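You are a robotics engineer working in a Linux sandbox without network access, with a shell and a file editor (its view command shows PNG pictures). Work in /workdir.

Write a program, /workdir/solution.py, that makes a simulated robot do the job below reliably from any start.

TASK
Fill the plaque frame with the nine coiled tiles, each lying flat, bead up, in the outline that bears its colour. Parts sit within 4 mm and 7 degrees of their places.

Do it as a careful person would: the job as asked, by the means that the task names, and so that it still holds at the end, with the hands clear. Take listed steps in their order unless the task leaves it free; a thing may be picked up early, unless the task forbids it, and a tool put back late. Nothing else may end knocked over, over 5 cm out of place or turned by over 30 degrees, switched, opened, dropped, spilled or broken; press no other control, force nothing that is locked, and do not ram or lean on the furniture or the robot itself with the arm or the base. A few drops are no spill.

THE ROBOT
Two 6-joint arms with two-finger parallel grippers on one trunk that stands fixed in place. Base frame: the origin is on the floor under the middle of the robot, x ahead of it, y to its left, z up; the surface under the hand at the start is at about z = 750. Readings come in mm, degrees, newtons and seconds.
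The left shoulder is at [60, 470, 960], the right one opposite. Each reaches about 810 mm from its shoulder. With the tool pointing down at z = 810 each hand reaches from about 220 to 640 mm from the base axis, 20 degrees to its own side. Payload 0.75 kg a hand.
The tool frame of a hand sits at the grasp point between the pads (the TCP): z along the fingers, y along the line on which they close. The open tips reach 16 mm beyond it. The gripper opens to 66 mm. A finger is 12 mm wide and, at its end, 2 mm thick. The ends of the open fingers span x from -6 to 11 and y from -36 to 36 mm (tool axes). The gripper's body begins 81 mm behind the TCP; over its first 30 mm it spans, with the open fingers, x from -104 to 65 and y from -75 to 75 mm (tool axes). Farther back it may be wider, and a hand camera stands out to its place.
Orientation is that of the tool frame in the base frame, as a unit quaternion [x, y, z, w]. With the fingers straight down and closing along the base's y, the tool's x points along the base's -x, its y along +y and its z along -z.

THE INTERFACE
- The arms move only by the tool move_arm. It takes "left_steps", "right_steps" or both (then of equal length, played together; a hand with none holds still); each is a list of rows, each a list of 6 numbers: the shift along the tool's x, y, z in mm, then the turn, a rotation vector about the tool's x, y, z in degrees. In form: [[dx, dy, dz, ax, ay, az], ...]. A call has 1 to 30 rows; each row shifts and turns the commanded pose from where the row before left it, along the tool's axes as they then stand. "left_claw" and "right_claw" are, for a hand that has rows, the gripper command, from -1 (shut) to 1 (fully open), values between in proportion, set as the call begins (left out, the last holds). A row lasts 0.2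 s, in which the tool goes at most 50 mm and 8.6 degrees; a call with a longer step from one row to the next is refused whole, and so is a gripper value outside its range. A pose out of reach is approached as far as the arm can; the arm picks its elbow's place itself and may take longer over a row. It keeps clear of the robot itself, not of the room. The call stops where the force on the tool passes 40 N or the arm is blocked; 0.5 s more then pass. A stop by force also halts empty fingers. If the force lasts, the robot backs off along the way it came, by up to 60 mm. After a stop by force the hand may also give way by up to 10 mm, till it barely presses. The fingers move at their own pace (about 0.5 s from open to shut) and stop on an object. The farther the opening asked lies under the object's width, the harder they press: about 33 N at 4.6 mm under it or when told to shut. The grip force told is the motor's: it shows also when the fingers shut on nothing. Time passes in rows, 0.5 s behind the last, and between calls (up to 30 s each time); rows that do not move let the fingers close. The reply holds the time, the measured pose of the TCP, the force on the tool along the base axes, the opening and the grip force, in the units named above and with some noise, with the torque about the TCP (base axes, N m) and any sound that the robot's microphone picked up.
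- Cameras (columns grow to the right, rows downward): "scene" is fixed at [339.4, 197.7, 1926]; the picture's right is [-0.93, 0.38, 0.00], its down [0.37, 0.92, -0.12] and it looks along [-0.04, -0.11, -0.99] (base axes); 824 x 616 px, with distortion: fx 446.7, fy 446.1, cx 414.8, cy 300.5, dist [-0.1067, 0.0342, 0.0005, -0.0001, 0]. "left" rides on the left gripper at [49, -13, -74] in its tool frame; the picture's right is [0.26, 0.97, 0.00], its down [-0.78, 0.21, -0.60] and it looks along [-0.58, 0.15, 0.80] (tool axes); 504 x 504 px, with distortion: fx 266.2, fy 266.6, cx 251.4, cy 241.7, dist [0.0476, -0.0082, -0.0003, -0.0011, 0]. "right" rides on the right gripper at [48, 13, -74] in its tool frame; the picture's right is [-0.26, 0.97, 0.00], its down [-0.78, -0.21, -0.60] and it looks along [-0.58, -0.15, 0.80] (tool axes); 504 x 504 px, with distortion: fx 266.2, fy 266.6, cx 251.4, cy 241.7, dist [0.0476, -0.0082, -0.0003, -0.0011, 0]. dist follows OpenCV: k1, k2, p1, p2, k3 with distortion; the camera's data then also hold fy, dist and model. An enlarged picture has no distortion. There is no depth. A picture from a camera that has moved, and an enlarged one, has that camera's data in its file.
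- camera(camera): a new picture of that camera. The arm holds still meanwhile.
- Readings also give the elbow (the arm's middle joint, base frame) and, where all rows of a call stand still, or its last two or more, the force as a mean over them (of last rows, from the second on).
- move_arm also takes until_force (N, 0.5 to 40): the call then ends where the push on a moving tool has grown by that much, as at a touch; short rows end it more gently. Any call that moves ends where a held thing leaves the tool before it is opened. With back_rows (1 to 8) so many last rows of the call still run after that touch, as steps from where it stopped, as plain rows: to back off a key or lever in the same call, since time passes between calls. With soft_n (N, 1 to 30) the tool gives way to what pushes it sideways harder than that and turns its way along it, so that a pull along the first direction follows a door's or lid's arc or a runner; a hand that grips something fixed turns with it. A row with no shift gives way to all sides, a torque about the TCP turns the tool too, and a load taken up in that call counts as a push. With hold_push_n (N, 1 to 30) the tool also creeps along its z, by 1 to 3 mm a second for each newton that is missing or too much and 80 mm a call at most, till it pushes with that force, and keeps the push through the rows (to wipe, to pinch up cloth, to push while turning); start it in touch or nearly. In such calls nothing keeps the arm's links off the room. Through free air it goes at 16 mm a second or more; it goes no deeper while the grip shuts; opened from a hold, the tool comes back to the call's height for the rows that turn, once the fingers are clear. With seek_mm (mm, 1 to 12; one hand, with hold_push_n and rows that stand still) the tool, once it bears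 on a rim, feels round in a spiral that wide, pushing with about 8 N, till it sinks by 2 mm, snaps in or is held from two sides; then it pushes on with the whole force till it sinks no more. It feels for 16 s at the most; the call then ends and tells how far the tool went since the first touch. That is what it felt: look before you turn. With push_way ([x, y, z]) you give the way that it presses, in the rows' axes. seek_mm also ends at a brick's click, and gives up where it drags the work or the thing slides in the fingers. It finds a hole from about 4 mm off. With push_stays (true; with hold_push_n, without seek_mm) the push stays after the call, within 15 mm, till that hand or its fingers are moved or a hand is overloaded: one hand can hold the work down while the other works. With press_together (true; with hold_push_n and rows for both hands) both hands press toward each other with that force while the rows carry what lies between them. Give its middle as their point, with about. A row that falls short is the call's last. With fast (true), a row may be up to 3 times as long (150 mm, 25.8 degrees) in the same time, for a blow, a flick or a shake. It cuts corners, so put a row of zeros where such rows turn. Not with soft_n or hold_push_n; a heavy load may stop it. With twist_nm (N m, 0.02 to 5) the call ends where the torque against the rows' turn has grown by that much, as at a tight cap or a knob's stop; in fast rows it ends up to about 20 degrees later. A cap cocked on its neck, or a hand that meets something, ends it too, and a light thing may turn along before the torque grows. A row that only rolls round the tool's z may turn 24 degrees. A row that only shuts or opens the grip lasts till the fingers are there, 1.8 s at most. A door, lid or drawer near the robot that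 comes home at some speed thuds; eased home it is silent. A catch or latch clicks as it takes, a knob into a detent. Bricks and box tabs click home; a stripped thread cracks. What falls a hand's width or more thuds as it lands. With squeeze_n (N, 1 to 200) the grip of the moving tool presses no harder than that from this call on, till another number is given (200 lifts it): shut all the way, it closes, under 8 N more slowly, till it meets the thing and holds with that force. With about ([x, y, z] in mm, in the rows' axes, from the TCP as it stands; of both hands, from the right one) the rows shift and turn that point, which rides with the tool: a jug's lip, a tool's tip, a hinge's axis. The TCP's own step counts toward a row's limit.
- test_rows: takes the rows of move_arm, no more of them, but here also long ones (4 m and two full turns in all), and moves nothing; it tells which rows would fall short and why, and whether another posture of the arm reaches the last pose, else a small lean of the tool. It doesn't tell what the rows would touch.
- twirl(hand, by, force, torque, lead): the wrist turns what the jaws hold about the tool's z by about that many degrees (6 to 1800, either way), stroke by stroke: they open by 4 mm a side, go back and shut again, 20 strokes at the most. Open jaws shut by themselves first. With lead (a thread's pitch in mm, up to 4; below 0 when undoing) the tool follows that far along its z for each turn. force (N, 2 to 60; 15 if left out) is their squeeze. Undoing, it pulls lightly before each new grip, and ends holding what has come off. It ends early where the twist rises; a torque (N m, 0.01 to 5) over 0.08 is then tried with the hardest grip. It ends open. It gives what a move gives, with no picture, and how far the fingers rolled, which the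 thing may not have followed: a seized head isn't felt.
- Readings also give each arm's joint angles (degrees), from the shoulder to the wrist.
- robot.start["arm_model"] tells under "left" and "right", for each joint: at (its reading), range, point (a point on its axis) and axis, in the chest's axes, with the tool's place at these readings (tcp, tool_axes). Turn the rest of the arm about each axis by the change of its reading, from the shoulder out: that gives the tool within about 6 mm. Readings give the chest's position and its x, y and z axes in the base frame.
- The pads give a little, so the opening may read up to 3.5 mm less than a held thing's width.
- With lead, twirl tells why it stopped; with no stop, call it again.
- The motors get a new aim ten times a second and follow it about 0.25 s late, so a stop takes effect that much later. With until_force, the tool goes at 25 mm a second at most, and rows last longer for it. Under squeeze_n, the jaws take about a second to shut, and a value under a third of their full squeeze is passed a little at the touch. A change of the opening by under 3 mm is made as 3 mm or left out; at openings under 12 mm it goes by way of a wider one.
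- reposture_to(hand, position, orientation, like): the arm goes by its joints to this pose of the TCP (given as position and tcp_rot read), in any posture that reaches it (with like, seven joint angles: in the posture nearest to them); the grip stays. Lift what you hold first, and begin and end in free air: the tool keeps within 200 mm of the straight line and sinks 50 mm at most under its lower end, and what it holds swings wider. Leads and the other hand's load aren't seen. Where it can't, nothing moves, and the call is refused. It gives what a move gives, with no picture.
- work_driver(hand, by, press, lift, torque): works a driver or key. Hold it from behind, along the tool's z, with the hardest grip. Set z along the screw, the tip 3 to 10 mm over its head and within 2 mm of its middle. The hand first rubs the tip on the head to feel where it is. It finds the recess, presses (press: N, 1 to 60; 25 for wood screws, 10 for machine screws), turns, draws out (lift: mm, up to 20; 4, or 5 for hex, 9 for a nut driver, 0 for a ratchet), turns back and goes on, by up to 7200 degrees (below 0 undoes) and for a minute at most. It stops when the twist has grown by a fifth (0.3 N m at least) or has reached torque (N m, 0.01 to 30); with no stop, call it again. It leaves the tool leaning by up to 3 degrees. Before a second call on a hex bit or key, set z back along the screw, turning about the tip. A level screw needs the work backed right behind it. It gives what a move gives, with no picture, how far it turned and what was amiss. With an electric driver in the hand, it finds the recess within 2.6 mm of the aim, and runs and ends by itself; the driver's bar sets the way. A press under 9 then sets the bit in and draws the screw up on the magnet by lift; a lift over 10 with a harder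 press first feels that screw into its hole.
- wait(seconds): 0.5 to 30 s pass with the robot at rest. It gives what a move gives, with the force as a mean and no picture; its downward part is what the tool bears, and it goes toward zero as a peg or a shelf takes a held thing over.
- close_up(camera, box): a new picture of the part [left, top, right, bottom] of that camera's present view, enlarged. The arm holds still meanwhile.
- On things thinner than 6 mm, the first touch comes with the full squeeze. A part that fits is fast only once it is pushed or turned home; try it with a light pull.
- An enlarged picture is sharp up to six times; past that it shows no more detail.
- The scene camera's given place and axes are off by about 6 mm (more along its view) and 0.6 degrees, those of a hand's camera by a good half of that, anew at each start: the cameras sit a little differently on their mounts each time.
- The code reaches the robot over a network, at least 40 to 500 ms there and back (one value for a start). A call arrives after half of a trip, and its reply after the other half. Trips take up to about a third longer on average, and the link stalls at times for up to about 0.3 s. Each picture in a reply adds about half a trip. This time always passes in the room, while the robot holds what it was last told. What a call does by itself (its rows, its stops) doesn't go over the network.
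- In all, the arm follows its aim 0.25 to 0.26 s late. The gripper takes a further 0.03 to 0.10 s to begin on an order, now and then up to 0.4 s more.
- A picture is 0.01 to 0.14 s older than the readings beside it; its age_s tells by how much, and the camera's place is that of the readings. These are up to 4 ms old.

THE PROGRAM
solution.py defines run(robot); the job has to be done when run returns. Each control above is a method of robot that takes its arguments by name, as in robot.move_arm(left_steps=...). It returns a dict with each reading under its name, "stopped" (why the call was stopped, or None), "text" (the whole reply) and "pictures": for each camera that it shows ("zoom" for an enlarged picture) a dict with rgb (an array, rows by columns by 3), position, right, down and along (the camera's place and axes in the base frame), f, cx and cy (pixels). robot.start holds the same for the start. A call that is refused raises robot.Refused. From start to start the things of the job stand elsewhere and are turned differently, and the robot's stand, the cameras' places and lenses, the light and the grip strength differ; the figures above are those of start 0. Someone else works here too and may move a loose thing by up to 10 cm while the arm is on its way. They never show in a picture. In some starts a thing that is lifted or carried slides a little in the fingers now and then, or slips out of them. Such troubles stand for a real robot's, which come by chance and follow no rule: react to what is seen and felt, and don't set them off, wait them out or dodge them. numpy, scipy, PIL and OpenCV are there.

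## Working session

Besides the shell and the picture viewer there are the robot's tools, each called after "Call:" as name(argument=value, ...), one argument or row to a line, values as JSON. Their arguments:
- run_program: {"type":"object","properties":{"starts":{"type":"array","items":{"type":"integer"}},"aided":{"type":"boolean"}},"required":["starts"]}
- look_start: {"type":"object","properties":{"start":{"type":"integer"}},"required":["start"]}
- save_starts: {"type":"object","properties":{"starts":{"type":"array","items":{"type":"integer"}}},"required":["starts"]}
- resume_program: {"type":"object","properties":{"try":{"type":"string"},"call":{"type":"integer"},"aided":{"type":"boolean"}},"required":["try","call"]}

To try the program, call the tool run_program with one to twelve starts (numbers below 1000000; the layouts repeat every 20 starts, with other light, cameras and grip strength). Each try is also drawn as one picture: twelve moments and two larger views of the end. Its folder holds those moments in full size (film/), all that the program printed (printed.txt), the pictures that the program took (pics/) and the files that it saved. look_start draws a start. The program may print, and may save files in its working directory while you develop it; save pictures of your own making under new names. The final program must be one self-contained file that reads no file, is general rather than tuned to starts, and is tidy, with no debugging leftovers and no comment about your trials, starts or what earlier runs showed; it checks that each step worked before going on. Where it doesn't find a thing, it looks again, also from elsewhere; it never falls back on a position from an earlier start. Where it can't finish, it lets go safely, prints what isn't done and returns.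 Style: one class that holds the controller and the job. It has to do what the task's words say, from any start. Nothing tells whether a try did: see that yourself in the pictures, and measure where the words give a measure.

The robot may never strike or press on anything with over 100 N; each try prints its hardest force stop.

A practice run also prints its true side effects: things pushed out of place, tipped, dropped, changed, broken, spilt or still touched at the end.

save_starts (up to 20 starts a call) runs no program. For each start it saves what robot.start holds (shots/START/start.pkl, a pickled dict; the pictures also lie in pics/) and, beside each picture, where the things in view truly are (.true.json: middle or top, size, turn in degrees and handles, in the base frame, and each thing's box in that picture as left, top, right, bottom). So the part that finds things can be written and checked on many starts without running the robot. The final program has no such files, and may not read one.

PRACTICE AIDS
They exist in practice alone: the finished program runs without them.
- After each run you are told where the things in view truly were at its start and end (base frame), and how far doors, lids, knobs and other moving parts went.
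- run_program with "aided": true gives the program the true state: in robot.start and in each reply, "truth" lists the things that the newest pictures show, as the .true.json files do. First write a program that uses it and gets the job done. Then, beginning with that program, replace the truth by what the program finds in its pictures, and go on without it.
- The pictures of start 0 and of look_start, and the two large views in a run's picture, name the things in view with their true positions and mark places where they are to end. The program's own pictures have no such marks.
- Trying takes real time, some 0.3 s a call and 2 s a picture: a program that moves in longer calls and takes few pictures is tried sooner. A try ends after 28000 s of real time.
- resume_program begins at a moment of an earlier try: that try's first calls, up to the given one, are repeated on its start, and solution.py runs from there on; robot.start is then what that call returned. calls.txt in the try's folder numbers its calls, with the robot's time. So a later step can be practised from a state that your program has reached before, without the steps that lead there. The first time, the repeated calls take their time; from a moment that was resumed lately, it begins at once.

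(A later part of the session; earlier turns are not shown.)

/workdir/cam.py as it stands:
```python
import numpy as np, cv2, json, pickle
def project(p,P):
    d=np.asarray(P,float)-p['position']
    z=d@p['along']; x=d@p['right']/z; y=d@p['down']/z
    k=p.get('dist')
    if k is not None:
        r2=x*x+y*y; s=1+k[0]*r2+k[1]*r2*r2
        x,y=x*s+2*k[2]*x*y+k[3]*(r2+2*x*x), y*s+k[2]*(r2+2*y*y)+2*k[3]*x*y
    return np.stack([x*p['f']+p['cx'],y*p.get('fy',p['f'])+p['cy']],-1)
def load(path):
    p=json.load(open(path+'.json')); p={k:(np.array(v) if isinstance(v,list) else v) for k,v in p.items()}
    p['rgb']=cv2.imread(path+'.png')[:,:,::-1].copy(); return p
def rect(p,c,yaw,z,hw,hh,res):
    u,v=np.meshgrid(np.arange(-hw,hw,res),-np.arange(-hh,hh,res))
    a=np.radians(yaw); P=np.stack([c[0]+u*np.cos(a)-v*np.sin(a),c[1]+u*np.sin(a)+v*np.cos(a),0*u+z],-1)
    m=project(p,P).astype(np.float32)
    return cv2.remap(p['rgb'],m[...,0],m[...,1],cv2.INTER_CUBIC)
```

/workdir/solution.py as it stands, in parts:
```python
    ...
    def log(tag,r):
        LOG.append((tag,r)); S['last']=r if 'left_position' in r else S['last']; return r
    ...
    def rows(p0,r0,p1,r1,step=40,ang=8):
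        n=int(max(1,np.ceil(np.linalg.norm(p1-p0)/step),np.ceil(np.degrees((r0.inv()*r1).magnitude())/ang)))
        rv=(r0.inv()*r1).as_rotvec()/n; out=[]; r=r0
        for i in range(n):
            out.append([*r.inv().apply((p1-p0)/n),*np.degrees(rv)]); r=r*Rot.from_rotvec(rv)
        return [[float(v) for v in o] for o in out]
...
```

Call:
run_program(
  starts=[1,10],
  aided=true,
)

```text
start 1: the program crashed; ended at 0 s after 0 calls; force stops 0; side effects: none; picture: runs/003_start1/film.png
truly, at the start (base frame, mm): plaque frame middle [435.0, 90.0, 758.0], turned -90.0 degrees; coiled tile middle [495.0, 527.0, 770.0], turned -79.0 degrees; coiled tile middle [355.0, -361.0, 770.0], turned 129.0 degrees; coiled tile middle [471.0, 276.0, 770.0], turned -102.0 degrees; coiled tile middle [461.0, -88.0, 770.0], turned 167.0 degrees; coiled tile middle [373.0, 417.0, 770.0], turned 55.0 degrees; coiled tile middle [351.0, -243.0, 770.0], turned -88.0 degrees; coiled tile middle [334.0, 298.0, 770.0], turned 110.0 degrees; coiled tile middle [489.0, -234.0, 770.0], turned -7.0 degrees; coiled tile middle [500.0, 447.0, 770.0], turned -178.0 degrees; tile board middle [417.0, -203.0, 754.0], turned -86.0 degrees; flat glue brush middle [595.0, 620.0, 755.0], turned -92.0 degrees; tile board middle [426.0, 382.0, 754.0], turned -92.0 degrees; flat paint brush middle [650.0, 630.0, 755.0], turned -86.0 degrees; fully wound handle middle [635.0, -305.0, 754.0], turned -22.0 degrees; bare cardboard vase middle [665.0, 470.0, 825.0], turned -90.0 degrees
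truly, at the end (base frame, mm): plaque frame middle [435.0, 90.0, 758.0], turned -90.0 degrees; coiled tile middle [495.0, 527.0, 770.0], turned -79.0 degrees; coiled tile middle [355.0, -361.0, 770.0], turned 129.0 degrees; coiled tile middle [471.0, 276.0, 770.0], turned -102.0 degrees; coiled tile middle [461.0, -88.0, 770.0], turned 167.0 degrees; coiled tile middle [373.0, 417.0, 770.0], turned 55.0 degrees; coiled tile middle [351.0, -243.0, 770.0], turned -88.0 degrees; coiled tile middle [334.0, 298.0, 770.0], turned 110.0 degrees; coiled tile middle [489.0, -234.0, 770.0], turned -7.0 degrees; coiled tile middle [500.0, 447.0, 770.0], turned -178.0 degrees; tile board middle [417.0, -203.0, 754.0], turned -86.0 degrees; flat glue brush middle [595.0, 620.0, 755.0], turned -92.0 degrees; tile board middle [426.0, 382.0, 754.0], turned -92.0 degrees; flat paint brush middle [650.0, 630.0, 755.0], turned -86.0 degrees; fully wound handle middle [635.0, -305.0, 754.0], turned -22.0 degrees; bare cardboard vase middle [665.0, 470.0, 825.0], turned -90.0 degrees
Traceback (most recent call last):
  File "solution.py", line 3, in <module>
    from cam import project
ModuleNotFoundError: No module named 'cam'

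start 10: the program crashed; ended at 0 s after 0 calls; force stops 0; side effects: none; picture: runs/003_start10/film.png
truly, at the start (base frame, mm): plaque frame middle [335.0, 190.0, 758.0], turned -90.0 degrees; coiled tile middle [256.0, 554.0, 770.0], turned -48.0 degrees; coiled tile middle [251.0, -210.0, 770.0], turned -48.0 degrees; coiled tile middle [376.0, 362.0, 770.0], turned 66.0 degrees; coiled tile middle [432.0, 27.0, 768.0], turned -62.0 degrees; coiled tile middle [263.0, 642.0, 770.0], turned 2.0 degrees; coiled tile middle [417.0, -148.0, 770.0], turned -112.0 degrees; coiled tile middle [246.0, 425.0, 770.0], turned 97.0 degrees; coiled tile middle [278.0, -34.0, 770.0], turned -110.0 degrees; coiled tile middle [406.0, 495.0, 770.0], turned -159.0 degrees; tile board middle [325.0, -108.0, 754.0], turned -90.0 degrees; fully wound handle middle [535.0, -205.0, 754.0], turned -22.0 degrees; loose twine end middle [523.0, -391.0, 752.0]; bare cardboard frame middle [535.0, 45.0, 752.0], turned -82.0 degrees; woven basket middle [680.0, -90.0, 804.0], turned -8.0 degrees; twine rosette middle [615.0, 40.0, 753.0], turned -90.0 degrees
truly, at the end (base frame, mm): plaque frame middle [335.0, 190.0, 758.0], turned -90.0 degrees; coiled tile middle [256.0, 554.0, 770.0], turned -48.0 degrees; coiled tile middle [251.0, -210.0, 770.0], turned -48.0 degrees; coiled tile middle [376.0, 362.0, 770.0], turned 66.0 degrees; coiled tile middle [432.0, 27.0, 768.0], turned -62.0 degrees; coiled tile middle [263.0, 642.0, 770.0], turned 2.0 degrees; coiled tile middle [417.0, -148.0, 770.0], turned -112.0 degrees; coiled tile middle [246.0, 425.0, 770.0], turned 97.0 degrees; coiled tile middle [278.0, -34.0, 770.0], turned -110.0 degrees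; coiled tile middle [406.0, 495.0, 770.0], turned -159.0 degrees; tile board middle [325.0, -108.0, 754.0], turned -90.0 degrees; fully wound handle middle [535.0, -205.0, 754.0], turned -22.0 degrees; loose twine end middle [523.0, -391.0, 752.0]; bare cardboard frame middle [535.0, 45.0, 752.0], turned -82.0 degrees; woven basket middle [680.0, -90.0, 804.0], turned -8.0 degrees; twine rosette middle [615.0, 40.0, 753.0], turned -90.0 degrees
Traceback (most recent call last):
  File "solution.py", line 3, in <module>
    from cam import project
ModuleNotFoundError: No module named 'cam'
```

```bash
cd /workdir; (cat cam.py; grep -v "^from cam" solution.py) > s2.py; mv s2.py solution.py
```

```text
(no output)
```

Call:
run_program(
  starts=[1,10],
  aided=true,
)

```text
start 1: the program ran to its end; ended at 145 s after 177 calls; force stops 0; side effects: none; picture: runs/004_start1/film.png
truly, at the start (base frame, mm): plaque frame middle [435.0, 90.0, 758.0], turned -90.0 degrees; coiled tile middle [495.0, 527.0, 770.0], turned -79.0 degrees; coiled tile middle [355.0, -361.0, 770.0], turned 129.0 degrees; coiled tile middle [471.0, 276.0, 770.0], turned -102.0 degrees; coiled tile middle [461.0, -88.0, 770.0], turned 167.0 degrees; coiled tile middle [373.0, 417.0, 770.0], turned 55.0 degrees; coiled tile middle [351.0, -243.0, 770.0], turned -88.0 degrees; coiled tile middle [334.0, 298.0, 770.0], turned 110.0 degrees; coiled tile middle [489.0, -234.0, 770.0], turned -7.0 degrees; coiled tile middle [500.0, 447.0, 770.0], turned -178.0 degrees; tile board middle [417.0, -203.0, 754.0], turned -86.0 degrees; flat glue brush middle [595.0, 620.0, 755.0], turned -92.0 degrees; tile board middle [426.0, 382.0, 754.0], turned -92.0 degrees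; flat paint brush middle [650.0, 630.0, 755.0], turned -86.0 degrees; fully wound handle middle [635.0, -305.0, 754.0], turned -22.0 degrees; bare cardboard vase middle [665.0, 470.0, 825.0], turned -90.0 degrees
truly, at the end (base frame, mm): plaque frame middle [435.0, 90.0, 758.0], turned -90.0 degrees; coiled tile middle [495.0, 527.0, 770.0], turned -79.0 degrees; coiled tile middle [355.0, -361.0, 770.0], turned 129.0 degrees; coiled tile middle [471.0, 276.0, 770.0], turned -102.0 degrees; coiled tile middle [461.0, -88.0, 770.0], turned 167.0 degrees; coiled tile middle [373.0, 417.0, 770.0], turned 55.0 degrees; coiled tile middle [351.0, -243.0, 770.0], turned -88.0 degrees; coiled tile middle [334.0, 298.0, 770.0], turned 110.0 degrees; coiled tile middle [489.0, -234.0, 770.0], turned -7.0 degrees; coiled tile middle [500.0, 447.0, 770.0], turned -178.0 degrees; tile board middle [426.0, 382.0, 754.0], turned -92.0 degrees; bare cardboard vase middle [665.0, 470.0, 825.0], turned -90.0 degrees; flat glue brush middle [595.0, 620.0, 755.0], turned -92.0 degrees; cardboard base panel middle [635.0, 250.0, 752.0], turned -87.0 degrees; loose twine end middle [623.0, -490.0, 752.0]; tile board middle [417.0, -203.0, 754.0], turned -86.0 degrees
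truly, parts that move: loaded glue stick slides from -28 (shut) to 72 (open) mm: 0 at the start, 0 to 0 on the way, 0 at the end; glue gun trigger turns from 0 (shut) to 20 (open) degrees: -0 at the start, -0 to -0 on the way, -0 at the end
2 (row 2: the arm would meet the robot's body; short by 48", "45:w 2 (row 2: the arm would meet the robot's body; short by 55", "90:w 2 (row 2: the arm would meet the robot's body; short by 66", "120:w 2 (row 2: the arm would meet the robot's body; short by 58", "150:w 2 (row 2: the arm would meet the robot's body; short by 64", "170:w 2 (row 2: the arm would meet the robot's body; short by 69"]
200 470 ["-150:w 2 (row 2: the arm would meet the robot's body; short by 51", "-120:w 2 (row 2: the arm would meet the robot's body; short by 44", "-90:w 2 (row 2: the arm would meet the robot's body; short by 47", "-45:w 2 (row 2: the arm would meet the robot's body; short by 35", "0:w 2 (row 2: the arm would meet the robot's body; short by 31", "45:w 2 (row 2: the arm would meet the robot's body; short by 36", "90:w 2 (row 2: the arm would meet the robot's body; short by 48", "120:w 2 (row 2: the arm would meet the robot's body; short by 40", "150:w 2 (row 2: the arm would meet the robot's body; short by 53", "170:w 2 (row 2: the arm would meet the robot's body; short by 57"]
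220 470 ["-150:w 2 (row 2: the arm would meet the robot's body; short by 37", "-120:w 2 (row 2: the arm would meet the robot's body; short by 23", "-90:w 2 (row 2: the arm would meet the robot's body; short by 28", "-45:w 2 (row 2: the arm would meet the robot's body; short by 13", "0:w 2 (row 2: the arm would meet the robot's body; short by 10", "45:w 2 (row 2: the arm would meet the robot's body; short by 14", "90:w 2 (row 2: the arm would meet the robot's body; short by 29", "120:w 2 (row 2: the arm would meet the robot's body; short by 19", "150:w 2 (row 2: the arm would meet the robot's body; short by 38", "170:w 2 (row 2: the arm would meet the robot's body; short by 41"]
240 470 ["-150:w 2 (row 2: the arm would meet the robot's body; short by 20", '-120:ok', "-90:w 2 (row 2: the arm would meet the robot's body; short by 6.", '-45:ok', '0:ok', '45:ok', "90:w 2 (row 2: the arm would meet the robot's body; short by 6.", '120:ok', "150:w 2 (row 2: the arm would meet the robot's body; short by 23", "170:w 2 (row 2: the arm would meet the robot's body; short by 25"]
260 470 ['-150:ok', '-120:ok', '-90:ok', '-45:ok', '0:ok', '45:ok', '90:ok', '120:ok', "150:w 2 (row 2: the arm would meet the robot's body; short by 4.", "170:w 2 (row 2: the arm would meet the robot's body; short by 7."]
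280 470 ['-150:ok', '-120:ok', '-90:ok', '-45:ok', '0:ok', '45:ok', '90:ok', '120:ok', '150:ok', '170:ok']

start 10: the program ran to its end; ended at 210 s after 177 calls; force stops 0; side effects: none; picture: runs/004_start10/film.png
truly, at the start (base frame, mm): plaque frame middle [335.0, 190.0, 758.0], turned -90.0 degrees; coiled tile middle [256.0, 554.0, 770.0], turned -48.0 degrees; coiled tile middle [251.0, -210.0, 770.0], turned -48.0 degrees; coiled tile middle [376.0, 362.0, 770.0], turned 66.0 degrees; coiled tile middle [432.0, 27.0, 768.0], turned -62.0 degrees; coiled tile middle [263.0, 642.0, 770.0], turned 2.0 degrees; coiled tile middle [417.0, -148.0, 770.0], turned -112.0 degrees; coiled tile middle [246.0, 425.0, 770.0], turned 97.0 degrees; coiled tile middle [278.0, -34.0, 770.0], turned -110.0 degrees; coiled tile middle [406.0, 495.0, 770.0], turned -159.0 degrees; tile board middle [325.0, -108.0, 754.0], turned -90.0 degrees; fully wound handle middle [535.0, -205.0, 754.0], turned -22.0 degrees; loose twine end middle [523.0, -391.0, 752.0]; bare cardboard frame middle [535.0, 45.0, 752.0], turned -82.0 degrees; woven basket middle [680.0, -90.0, 804.0], turned -8.0 degrees; twine rosette middle [615.0, 40.0, 753.0], turned -90.0 degrees
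truly, at the end (base frame, mm): plaque frame middle [335.0, 190.0, 758.0], turned -90.0 degrees; coiled tile middle [256.0, 554.0, 770.0], turned -48.0 degrees; coiled tile middle [251.0, -210.0, 770.0], turned -48.0 degrees; coiled tile middle [376.0, 362.0, 770.0], turned 66.0 degrees; coiled tile middle [432.0, 27.0, 768.0], turned -62.0 degrees; coiled tile middle [263.0, 642.0, 770.0], turned 2.0 degrees; coiled tile middle [417.0, -148.0, 770.0], turned -112.0 degrees; coiled tile middle [246.0, 425.0, 770.0], turned 97.0 degrees; coiled tile middle [278.0, -34.0, 770.0], turned -110.0 degrees; coiled tile middle [406.0, 495.0, 770.0], turned -159.0 degrees; tile board middle [312.0, 490.0, 754.0], turned -91.0 degrees; cardboard base panel middle [535.0, 350.0, 752.0], turned -87.0 degrees; black ribbon middle [467.0, 201.0, 751.0], its own corners [[447.0, 411.0, 751.0], [447.0, -2.0, 751.0], [517.0, -77.0, 751.0], [488.0, 502.0, 751.0]], 100% lying open; bare cardboard vase middle [565.0, 570.0, 825.0], turned -90.0 degrees; loaded glue stick middle [625.0, 299.0, 883.0], slid to 0.0 (shut -28.0, open 72.0); loose twine end middle [523.0, -391.0, 752.0]
truly, parts that move: loaded glue stick slides from -28 (shut) to 72 (open) mm: 0 at the start, 0 to 0 on the way, 0 at the end; sewing desk lid turns from 0 (shut) to 100 (open) degrees: -0 at the start, -0 to -0 on the way, -0 at the end; glue gun trigger turns from 0 (shut) to 20 (open) degrees: -0 at the start, -0 to -0 on the way, -0 at the end
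2 (row 2: the arm would meet the robot's body; short by 51", "45:w 2 (row 2: the arm would meet the robot's body; short by 58", "90:w 2 (row 2: the arm would meet the robot's body; short by 68", "120:w 2 (row 2: the arm would meet the robot's body; short by 62", "150:w 2 (row 2: the arm would meet the robot's body; short by 67", "170:w 2 (row 2: the arm would meet the robot's body; short by 70"]
200 470 ["-150:w 2 (row 2: the arm would meet the robot's body; short by 51", "-120:w 2 (row 2: the arm would meet the robot's body; short by 48", "-90:w 2 (row 2: the arm would meet the robot's body; short by 48", "-45:w 2 (row 2: the arm would meet the robot's body; short by 35", "0:w 2 (row 2: the arm would meet the robot's body; short by 33", "45:w 2 (row 2: the arm would meet the robot's body; short by 39", "90:w 2 (row 2: the arm would meet the robot's body; short by 50", "120:w 2 (row 2: the arm would meet the robot's body; short by 44", "150:w 2 (row 2: the arm would meet the robot's body; short by 55", "170:w 2 (row 2: the arm would meet the robot's body; short by 58"]
220 470 ["-150:w 2 (row 2: the arm would meet the robot's body; short by 37", "-120:w 2 (row 2: the arm would meet the robot's body; short by 28", "-90:w 2 (row 2: the arm would meet the robot's body; short by 28", "-45:w 2 (row 2: the arm would meet the robot's body; short by 11", "0:w 2 (row 2: the arm would meet the robot's body; short by 13", "45:w 2 (row 2: the arm would meet the robot's body; short by 15", "90:w 2 (row 2: the arm would meet the robot's body; short by 29", "120:w 2 (row 2: the arm would meet the robot's body; short by 23", "150:w 2 (row 2: the arm would meet the robot's body; short by 41", "170:w 2 (row 2: the arm would meet the robot's body; short by 44"]
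240 470 ["-150:w 2 (row 2: the arm would meet the robot's body; short by 21", '-120:ok', "-90:w 2 (row 2: the arm would meet the robot's body; short by 4.", '-45:ok', '0:ok', '45:ok', "90:w 2 (row 2: the arm would meet the robot's body; short by 6.", '120:ok', "150:w 2 (row 2: the arm would meet the robot's body; short by 25", "170:w 2 (row 2: the arm would meet the robot's body; short by 27"]
260 470 ['-150:ok', '-120:ok', '-90:ok', '-45:ok', '0:ok', '45:ok', '90:ok', '120:ok', "150:w 2 (row 2: the arm would meet the robot's body; short by 7.", "170:w 2 (row 2: the arm would meet the robot's body; short by 10"]
280 470 ['-150:ok', '-120:ok', '-90:ok', '-45:ok', '0:ok', '45:ok', '90:ok', '120:ok', '150:ok', '170:ok']
```

```bash
cd /workdir; head -c 1200 runs/004_start1/printed.txt | cut -c1-200; echo; head -c 1200 runs/004_start10/printed.txt | cut -c1-200; python3 -c "
import pickle,cv2,numpy as np
L=pickle.load(open('runs/004_start10/log.pkl','rb'))
t=[r['pictures']['zoom']['rgb'][156:456,262:562] for g,r in L if g[0]=='tile']
L1=pickle.load(open('runs/004_start1/log.pkl','rb'))
t+=[r['pictures']['zoom']['rgb'][156:456,262:562] for g,r in L1 if g[0]=='tile'][:6]
cv2.imwrite('v/a.png',np.vstack([np.hstack(t[i:i+5]) for i in (0,5,10)])[:,:,::-1])
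h=[list(r['pictures'].values())[0]['rgb'] for g,r in L if g[0]=='htile']
f=[list(r['pictures'].values())[0]['rgb'] for g,r in L if g[0]=='fingers']
ims=[h[1],h[7],h[10],h[13]]+f[1:]
cv2.imwrite('v/b.png',np.vstack([np.hstack(ims[:3]),np.hstack(ims[3:])])[:,:,::-1])
"
```

```text
left cmd [471. 276. 860.] err [ -6.8   6.  -12.1] None
left cmd [471. 276. 860.] err [ -5.4   5.1 -14.2] None
right cmd [461. -88. 860.] err [ -1.6  -5.9 -18.8] None
right cmd [461. -88. 860.] err [ -0.8  -4.1 -18. ] None
left cmd [435.  70. 870.] err [ -3.1   6.5 -22.4] None
left cmd [415.3  86.5 860. ] err [  0.7   5.5 -18.8] None
left cmd [438.5 109.7 860. ] err [ -1.5   3.9 -15.9] None
left cmd [435.  90. 900.] err [  0.    6.1 -15.3] None
left cmd [435.  90. 900.] err [  0.4   5.6 -15.1] None
left cmd [435.  90. 900.] err [  0.5   5.6 -14.9] None
0 33.0
left cmd [435.  90. 900.] err [  0.5   5.4 -14.7] None
left cmd [435.  90. 900.] err [  0.5   5.3 -14.5] None
-0.5 17.0
left cmd [435.  90. 900.] err [  0.5   5.3 -14.3] None
left cmd [435.  90. 900.] err [  0.5   5.3 -14.2] None
-1 0.0
180 470 ["-150:w 2 (row 2: the arm would meet the robot's body; short by 63", "-120:w 2 (row 2: the arm would meet the robot's body; short by 62", "-90:w 2 (row 2: the arm would meet the robot's body;

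right cmd [432.  27. 860.] err [-14.9 -19.2   0.6] None
right cmd [432.  27. 815.] err [-17.6 -22.6 -14.6] None
right cmd [432.  27. 860.] err [-14.9 -19.5   1.5] None
right cmd [432.  27. 860.] err [-15.9 -21.8 -12.6] None
right cmd [432.  27. 805.] err [-16.5 -22.5 -13.6] None
right cmd [432.  27. 860.] err [-14.2 -19.7   1. ] None
right cmd [ 417. -148.  860.] err [  2.1 -20.8  -7.1] None
right cmd [ 417. -148.  815.] err [  4.4 -18.7   5.1] None
right cmd [ 417. -148.  860.] err [ -0.4 -22.9 -11.5] None
right cmd [ 417. -148.  860.] err [  0.4 -22.2  -8.6] None
right cmd [ 417. -148.  805.] err [  4.4 -18.8   5. ] None
right cmd [ 417. -148.  860.] err [ -0.4 -22.9 -10.5] None
right cmd [278. -34. 860.] err [ -8.  -37.9  -6.9] None
right cmd [278. -34. 815.] err [ -5.4 -33.3   5.1] None
right cmd [278. -34. 860.] err [ -8.2 -39.1  -9.9] None
right cmd [278. -34. 860.] err [ -7.4 -38.1  -6.9] None
right cmd [278. -34. 805.] err [ -5.6 -33.7   5.4] None
right cmd [278. -34. 860.] err [ -8.5 -39.3  -9.5] None
right cmd [ 360. -470. 1000.] err [ 33.5 -24.7  -1.2] None
0 33.0
-0.5 17.0
-1 0.0
180 470 ["-150:w 2 (row 2: the arm would meet the robot's body; short by 62", "-120:w 2 (ro
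```

View /workdir/v/a.png

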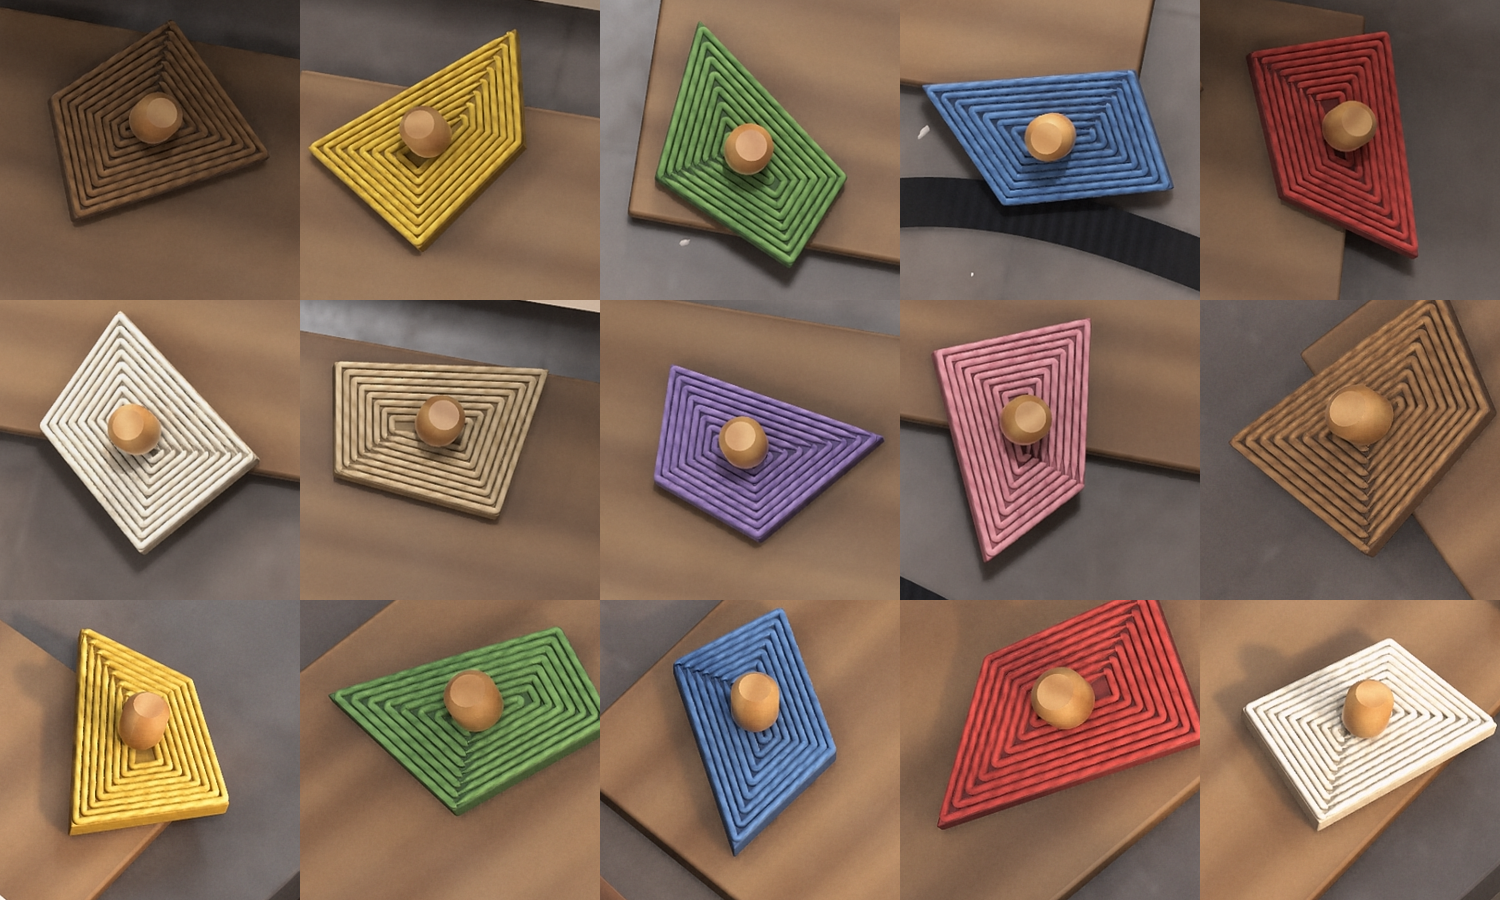

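View /workdir/v/b.png

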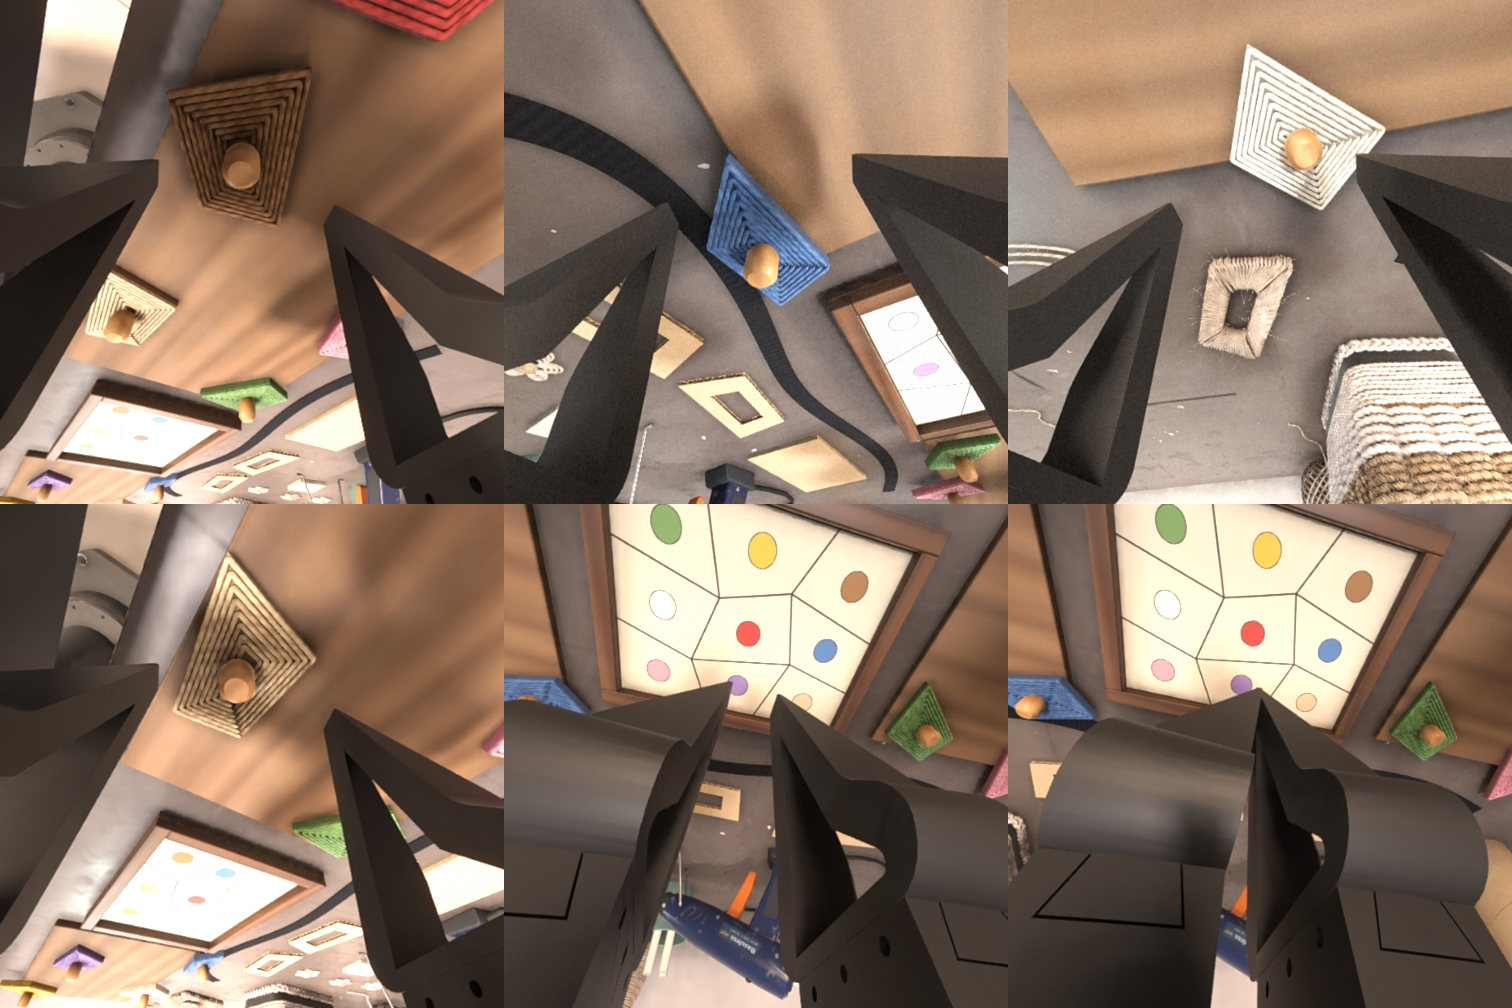

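```bash
cd /workdir; cat > ba_plaque.py <<'EOF'
from cam import *
from scipy.optimize import least_squares
from scipy.spatial.transform import Rotation as Rot
from scipy.ndimage import map_coordinates, gaussian_filter1d
np.set_printoptions(precision=2,suppress=True,linewidth=200)
px=lambda u,v:np.array([(u-550)/4,-(v-354)/4])
V0=np.array([px(399,287),px(707,233),px(452,477),px(647,422)])
# top x(2), bottom x(2), left y(2), right y(2) at |x|=93,|y|=69
E0=np.array([-20,22.7,-42,39.5,29.7,-12.5,13.5,-34])
D0=np.array([px(313,166),px(549,178),px(807,169),px(301,354),px(548,348),px(797,365),px(290,530),px(554,549),px(792,541)])
x0=np.r_[V0.ravel(),E0,D0.ravel(),9.0,93.5,69.5,11.]  # r, inner half x, y, rim height over floor
def geom(x):
    V=x[:8].reshape(4,2);E=x[8:16];D=x[16:34].reshape(9,2)
    segs=[(V[0],V[1]),(V[2],V[3]),(V[0],V[2]),(V[1],V[3]),(V[0],(E[0],69)),(V[1],(E[1],69)),(V[2],(E[2],-69)),(V[3],(E[3],-69)),(V[0],(-93,E[4])),(V[2],(-93,E[5])),(V[1],(93,E[6])),(V[3],(93,E[7]))]
    P=[];Tn=[];K=[]
    for a,b in segs:
        a=np.array(a);b=np.array(b)
        for t in np.linspace(.1,.8,12): P.append([*(a+t*(b-a)),0]);Tn.append([*(b-a)/np.linalg.norm(b-a),0]);K.append(0)
    for d in D:
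        for a in np.linspace(0,2*np.pi,16,endpoint=False): P.append([d[0]+x[34]*np.cos(a),d[1]+x[34]*np.sin(a),0]);Tn.append([-np.sin(a),np.cos(a),0]);K.append(1)
    c=np.array([[1,1],[-1,1],[-1,-1],[1,-1]])*x[35:37]
    for k,z in((2,0),(3,x[37])):
        for i in range(4):
            a,b=c[i],c[(i+1)%4]
            for t in np.linspace(.12,.88,20): P.append([*(a+t*(b-a)),z]);Tn.append([*(b-a)/np.linalg.norm(b-a),0]);K.append(k)
    return np.array(P),np.array(Tn),np.array(K)
def camd(p,c):
    R=Rot.from_rotvec(c[:3]).as_matrix(); q=dict(p); q['position']=c[3:]; q['right'],q['down'],q['along']=R.T; return q
views=[]
for s,(cx,cy,yaw) in {1:(435,90,-90),10:(335,190,-90)}.items():
    for g,r in pickle.load(open(f'runs/004_start{s}/log.pkl','rb')):
        if g[0] in('plaque','hplaque'):
            p=list(r['pictures'].values())[0]; Rp=Rot.from_euler('z',yaw,degrees=True).inv()
            R=Rot.from_matrix(np.array([p['right'],p['down'],p['along']]).T)
            c=np.r_[(Rp*R).as_rotvec(),Rp.apply(p['position']-np.array([cx,cy,755]))]
            # coarse: match lines in rectified view
            im=rect(camd(p,c),[0,0],0,0,150,130,0.5).astype(np.float32).max(2)
            bh=cv2.morphologyEx(im,cv2.MORPH_BLACKHAT,np.ones((7,7)))*(cv2.dilate(im,np.ones((7,7)))>150); bh=cv2.GaussianBlur(np.minimum(bh,40).astype(np.float32),(0,0),2)
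            P,_,K=geom(x0); best=(0,)
            for a in np.arange(-8,8.1,1):
              for sc in (.92,.96,1,1.04,1.08):
                T=np.zeros((340,440),np.float32); Q=Rot.from_euler('z',a,degrees=True).apply(P[K<2])*sc
                T[(170-Q[:,1]*2).astype(int),(220+Q[:,0]*2).astype(int)]=1
                m=cv2.matchTemplate(bh,T,cv2.TM_CCORR); _,mx,_,l=cv2.minMaxLoc(m)
                if mx>best[0]: best=(mx,Q[:,:2]+[(l[0]+220-300)/2,-(l[1]+170-260)/2])
            uv=project(camd(p,c),np.c_[best[1],0*best[1][:,0]]); ok=(uv>0).all(1)&(uv[:,0]<p['rgb'].shape[1])&(uv[:,1]<p['rgb'].shape[0])
            c1=least_squares(lambda cc:np.r_[(project(camd(p,cc),P[K<2][ok])-uv[ok]).ravel(),(cc[:3]-c[:3])*10],c).x
            views.append([p,c1,c,g[0]])
def measure(p,c,x,rng):
    q=camd(p,c);P,Tn,K=geom(x); uv=project(q,P); t=project(q,P+.1*Tn)-uv; t/=np.linalg.norm(t,axis=1)[:,None]; n=np.c_[t[:,1],-t[:,0]]
    inw=np.c_[-Tn[:,1],Tn[:,0],0*K]; n*=np.sign(((project(q,P+.1*inw)-uv)*n).sum(1))[:,None]
    facing=((c[3:]-P)*inw).sum(1)>0
    g=p['rgb'].astype(float).mean(2); s=np.arange(-rng-4,rng+4.01,.1)
    pr=sum(map_coordinates(g,[uv[:,1,None]+n[:,1,None]*s+k*t[:,1,None],uv[:,0,None]+n[:,0,None]*s+k*t[:,0,None]],order=1,cval=0) for k in(-1,0,1))/3
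    r2=gaussian_filter1d(pr,12,axis=1,order=2)*144; r1=gaussian_filter1d(pr,8,axis=1,order=1)*8
    sc=np.where((K==0)[:,None],r2,r1); sc=np.where((K==1)[:,None],r2,sc)[:,40:-40]; i=sc.argmax(1); v=sc.max(1)
    ok=(v>4)&(i>0)&(i<sc.shape[1]-1)&(pr[:,-1]>90)&np.where(K<2,pr[:,0]>70,True)&np.where(K==2,facing,True)&np.where(K==3,~facing,True)
    return ok,uv+n*s[40:-40][i][:,None],n
x=x0.copy()
for it,rng in enumerate((7,5,3,3,2,2)):
    M=[measure(p,c,x,rng) for p,c,_,_ in views]
    def res1(p,c,P,m,c0,g): 
        return np.r_[((project(camd(p,c),P[m[0]])-m[1][m[0]])*m[2][m[0]]).sum(1)*np.where(geom(x0)[2][m[0]]==1,.3,1),(c[:3]-c0[:3])*(100 if g=='plaque' else 1)] if False else np.r_[((project(camd(p,c),P[m[0]])-m[1][m[0]])*m[2][m[0]]).sum(1)*WK[m[0]],(c[:3]-c0[:3])*(100 if g=='plaque' else 1)]
    WK=np.where(geom(x0)[2]==1,.4,1)
    if it<3:
        P=geom(x)[0]
        for v,m in zip(views,M): v[1]=least_squares(lambda c:res1(v[0],c,P,m,v[2],v[3]),v[1],loss='cauchy',f_scale=1).x
    else:
        def res(z):
            P=geom(z[:38])[0]
            return np.concatenate([res1(v[0],z[38+6*i:44+6*i],P,m,v[2],v[3]) for i,(v,m) in enumerate(zip(views,M))]+[[(z[35]-93.5)*100]])
        r=least_squares(res,np.r_[x,np.concatenate([v[1] for v in views])],loss='cauchy',f_scale=.5,x_scale='jac',max_nfev=15); x=r.x[:38]
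        for i,v in enumerate(views): v[1]=r.x[38+6*i:44+6*i]
        print('med',np.median(np.abs(r.fun)),x[34:])
print(x[:8].reshape(4,2),x[8:16],x[16:34].reshape(9,2))
P=geom(x)[0]
for v,m in zip(views,M):
    e=Rot.from_rotvec(v[1][:3])*Rot.from_rotvec(v[2][:3]).inv()
    print(v[3],m[0].sum(),np.median(np.abs(res1(v[0],v[1],P,m,v[2],v[3]))).round(2),v[1][3:],'dpos',v[1][3:]-v[2][3:],'drot',np.degrees(e.as_rotvec()))
pickle.dump((x,[camd(v[0],v[1]) for v in views]),open('plq.pkl','wb'))
EOF
time python3 ba_plaque.py
```

```text
med 0.06569469795055445 [ 8.85 93.5  69.12  0.97]
med 0.0768085671070512 [ 8.85 93.5  69.08  2.41]
med 0.08605606897300144 [ 8.85 93.5  69.08  2.41]
[[-38.33  17.  ]
 [ 39.53  31.16]
 [-24.16 -30.54]
 [ 24.36 -16.2 ]] [-20.39  22.62 -41.9   40.22  29.89 -12.47  14.32 -33.25] [[-59.7   47.43]
 [ -0.37  44.56]
 [ 64.47  47.17]
 [-62.41   0.27]
 [ -0.41   2.07]
 [ 62.33  -1.92]
 [-65.   -44.06]
 [  1.57 -48.39]
 [ 61.24 -46.33]]
plaque 367 0.1 [-267.13 -434.62 1101.28] dpos [ -8.53 -15.42   8.28] drot [0.01 0.15 0.32]
hplaque 298 0.08 [ 13.02 -29.82 212.26] dpos [ 1.32 -5.72 -3.44] drot [ 1.44  0.49 -0.42]
hplaque 272 0.04 [ 12.25 -30.66 144.76] dpos [ 1.45 -5.46 -4.34] drot [ 1.38  0.43 -0.64]
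hplaque 275 0.08 [-30.29 -15.73 167.64] dpos [ 1.11 -1.73 -2.76] drot [ 1.53  0.08 -0.56]
hplaque 238 0.04 [-29.24 -14.44 129.51] dpos [ 1.56 -1.74 -3.29] drot [ 1.52 -0.04 -0.65]
hplaque 300 0.1 [-14.72  27.02 160.16] dpos [ 5.48 -1.18 -1.74] drot [ 1.34  0.05 -0.71]
hplaque 287 0.08 [-29.2  -15.6  213.21] dpos [ 1.1  -2.6  -2.19] drot [ 1.74  0.12 -0.4 ]
hplaque 307 0.04 [ 13.22 -34.38 211.16] dpos [ 1.22 -5.58 -3.34] drot [ 1.42  0.46 -0.43]
hplaque 254 0.09 [ 34.86   1.59 159.35] dpos [ 5.16 -6.21 -3.35] drot [ 1.29  0.39 -0.72]
plaque 363 0.1 [ -54.81  261.35 1480.05] dpos [  0.29 -11.65  11.35] drot [ 0.7   0.14 -0.23]
hplaque 313 0.09 [  8.5  -31.89 220.43] dpos [-3.4  -1.09 -0.97] drot [ 0.51  0.5  -1.03]
hplaque 271 0.04 [ 10.96 -29.15 152.84] dpos [-3.54 -1.15 -1.46] drot [ 0.47  0.45 -1.09]
hplaque 279 0.1 [-29.53 -12.18 183.35] dpos [-0.73  2.72 -0.75] drot [ 0.43  0.36 -1.06]
hplaque 236 0.08 [-27.54 -10.18 137.69] dpos [-1.04  2.52 -1.51] drot [ 0.52  0.22 -1.1 ]
hplaque 298 0.09 [-14.34  26.66 174.71] dpos [ 2.56  0.16 -0.79] drot [ 0.35  0.33 -1.12]
hplaque 286 0.1 [-28.5  -12.06 214.45] dpos [-0.2   2.94 -0.15] drot [ 0.41  0.44 -1.03]
hplaque 312 0.08 [ 10.56 -30.56 216.02] dpos [-3.64 -1.06 -0.98] drot [ 0.51  0.49 -1.02]
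hplaque 267 0.08 [ 31.66   3.67 176.11] dpos [-1.24 -4.03 -1.19] drot [ 0.37  0.31 -1.12]
real	0m31.736s
user	0m36.812s
sys	0m0.368s
```

```bash
cd /workdir; python3 -c "
from cam import *
x,V=pickle.load(open('plq.pkl','rb'))
out=[]
for vi,box in ((2,(250,0,504,200)),(4,(0,0,254,200)),(13,(250,0,504,200)),(0,(440,160,694,360))):
    p=V[vi]; k=3; im=cv2.resize(p['rgb'][box[1]:box[3],box[0]:box[2]],None,fx=k,fy=k,interpolation=cv2.INTER_CUBIC)
    im=(255*(im/255.).clip(0,1)**.7).astype(np.uint8)
    for hx,hy,z,col in((93.5,69.1,0,(0,0,255)),(93.5,69.1,10,(255,0,0)),(105.5,81.1,10,(0,255,0))):
        c=np.array([[1,1],[-1,1],[-1,-1],[1,-1]])*[hx,hy]
        for i in range(4):
            for t in np.linspace(0,1,40):
                P=np.array([*(c[i]+t*(c[(i+1)%4]-c[i])),z])
                if (P-p['position'])@p['along']<30: continue
                u=(project(p,P)-box[:2]+.5)*k-.5
                if np.abs(u).max()<3000: cv2.circle(im,tuple(int(round(a)) for a in u),1,col,-1)
    out.append(im)
cv2.imwrite('v/a.png',np.vstack([np.hstack(out[:2]),np.hstack(out[2:])])[:,:,::-1])
"
```

```text
(no output)
```

View /workdir/v/a.png

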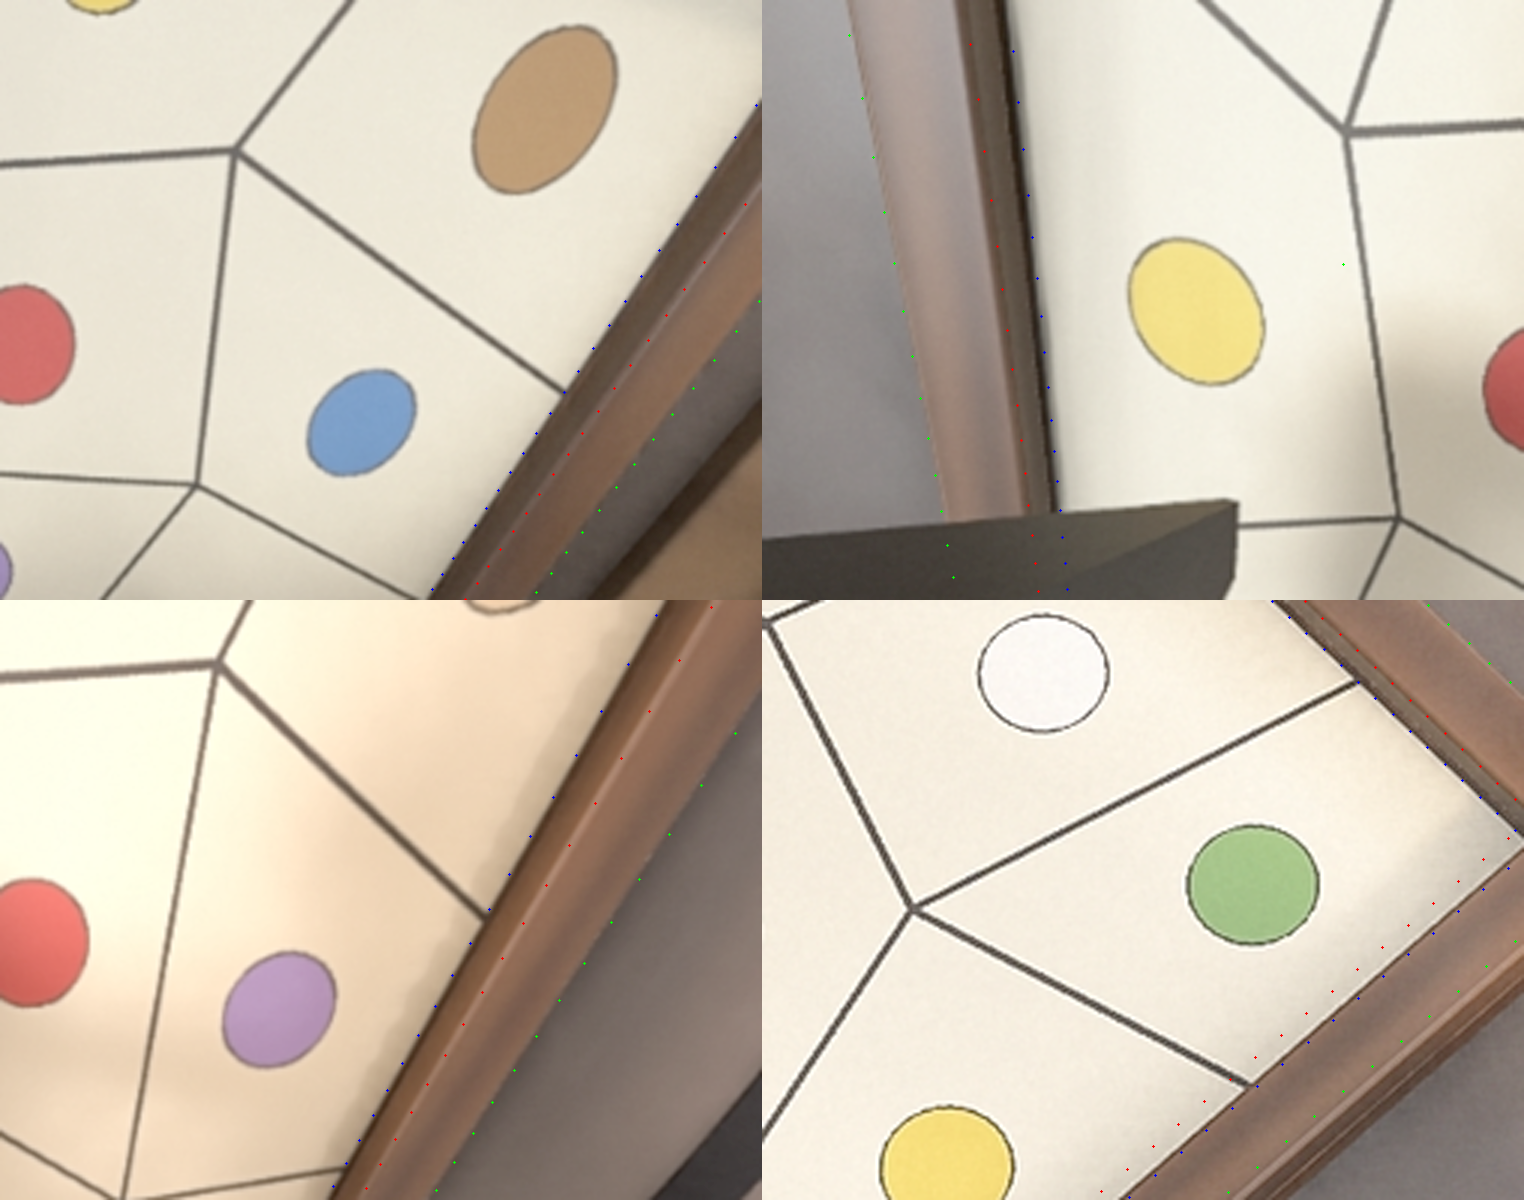

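```bash
cd /workdir; cat > rim.py <<'EOF'
from cam import *
from scipy.ndimage import map_coordinates, gaussian_filter1d
np.set_printoptions(precision=2,suppress=True,linewidth=200)
x,V=pickle.load(open('plq.pkl','rb'))
for name,n,h,l in(('+x',(1,0),93.5,55),('-x',(-1,0),93.5,55),('+y',(0,1),69,80),('-y',(0,-1),69,80)):
    n=np.array([*n,0.]);t=np.array([-n[1],n[0],0]); rows=[]
    for p in V:
        s=np.arange(h-14,h+40,.05); a=np.linspace(-l,l,60)
        P=s[None,:,None]*n+a[:,None,None]*t; uv=project(p,P); H,W=p['rgb'].shape[:2]
        ok=((uv>2).all(-1)&(uv[...,0]<W-2)&(uv[...,1]<(H-2 if W>600 else 215)))[:,:900].all(1)
        if ok.sum()<10: continue
        rgb=np.stack([np.median(map_coordinates(p['rgb'][...,c].astype(float),[uv[ok,:,1],uv[ok,:,0]],order=1,mode='nearest'),0) for c in range(3)],1)
        g=rgb.mean(1); d=gaussian_filter1d(g,5,order=1); e=s[d[:400].argmin()]
        ch=(rgb[:,0]-rgb[:,2])/g; dc=gaussian_filter1d(ch,5,order=1); i0=int((e+8-s[0])/.05); eo=s[i0+dc[i0:i0+350].argmin()]
        c=p['position']@n; z=p['position'][2]
        rows.append((round(c),round(z),round(e,2),'slope',round((e-c)/z,3),'outer',round(eo,2),round((eo-c)/z,3)))
    print(name)
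    for r in sorted(rows): print('  ',*r)
EOF
python3 rim.py
```

```text
+x
   -267 1101 93.45 slope 0.327 outer 108.4 0.341
   -55 1480 93.55 slope 0.1 outer 107.45 0.11
   -15 160 93.45 slope 0.675 outer 112.35 0.793
   -14 175 93.5 slope 0.617 outer 111.3 0.719
   9 220 93.55 slope 0.386 outer 110.25 0.462
   11 153 93.5 slope 0.54 outer 111.1 0.655
   11 216 93.55 slope 0.384 outer 109.55 0.458
   13 211 93.55 slope 0.38 outer 110.2 0.459
   13 212 93.55 slope 0.379 outer 110.25 0.458
-x
   -13 211 93.5 slope 0.505 outer 111.5 0.591
   -13 212 93.45 slope 0.502 outer 111.45 0.586
   -12 145 93.6 slope 0.731 outer 113.8 0.871
   -11 153 93.5 slope 0.683 outer 113.45 0.814
   -11 216 93.55 slope 0.482 outer 111.6 0.566
   -9 220 93.45 slope 0.463 outer 111.15 0.543
   14 175 93.5 slope 0.453 outer 111.05 0.554
   15 160 93.4 slope 0.491 outer 111.1 0.602
   55 1480 93.4 slope 0.026 outer 106.9 0.035
   267 1101 93.25 slope -0.158 outer 105.6 -0.147
+y
   -435 1101 69.05 slope 0.457 outer 85.65 0.472
   -34 211 69.1 slope 0.49 outer 87.0 0.575
   -32 220 69.15 slope 0.458 outer 86.9 0.539
   -31 216 69.0 slope 0.461 outer 87.2 0.545
   -30 212 69.1 slope 0.466 outer 85.55 0.544
   -16 168 69.15 slope 0.506 outer 86.7 0.611
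   -16 213 69.15 slope 0.398 outer 87.0 0.481
   -14 130 69.1 slope 0.645 outer 87.7 0.789
   -12 183 69.1 slope 0.443 outer 87.35 0.543
   -12 214 69.1 slope 0.378 outer 86.65 0.46
   -10 138 69.1 slope 0.576 outer 88.2 0.714
   2 159 69.1 slope 0.424 outer 86.75 0.534
   4 176 69.1 slope 0.372 outer 85.7 0.466
   261 1480 68.8 slope -0.13 outer 81.4 -0.122
-y
   -261 1480 69.25 slope 0.223 outer 84.1 0.233
   -27 175 66.15 slope 0.531 outer 76.05 0.588
   -4 176 69.2 slope 0.414 outer 86.35 0.511
   -2 159 69.2 slope 0.444 outer 86.35 0.552
   10 138 68.25 slope 0.422 outer 86.65 0.555
   12 183 68.4 slope 0.307 outer 85.85 0.402
   12 214 69.25 slope 0.267 outer 84.3 0.337
   14 130 68.25 slope 0.415 outer 86.45 0.556
   16 168 69.15 slope 0.319 outer 85.45 0.416
   16 213 69.15 slope 0.251 outer 84.55 0.323
   435 1101 68.25 slope -0.333 outer 84.25 -0.318
```

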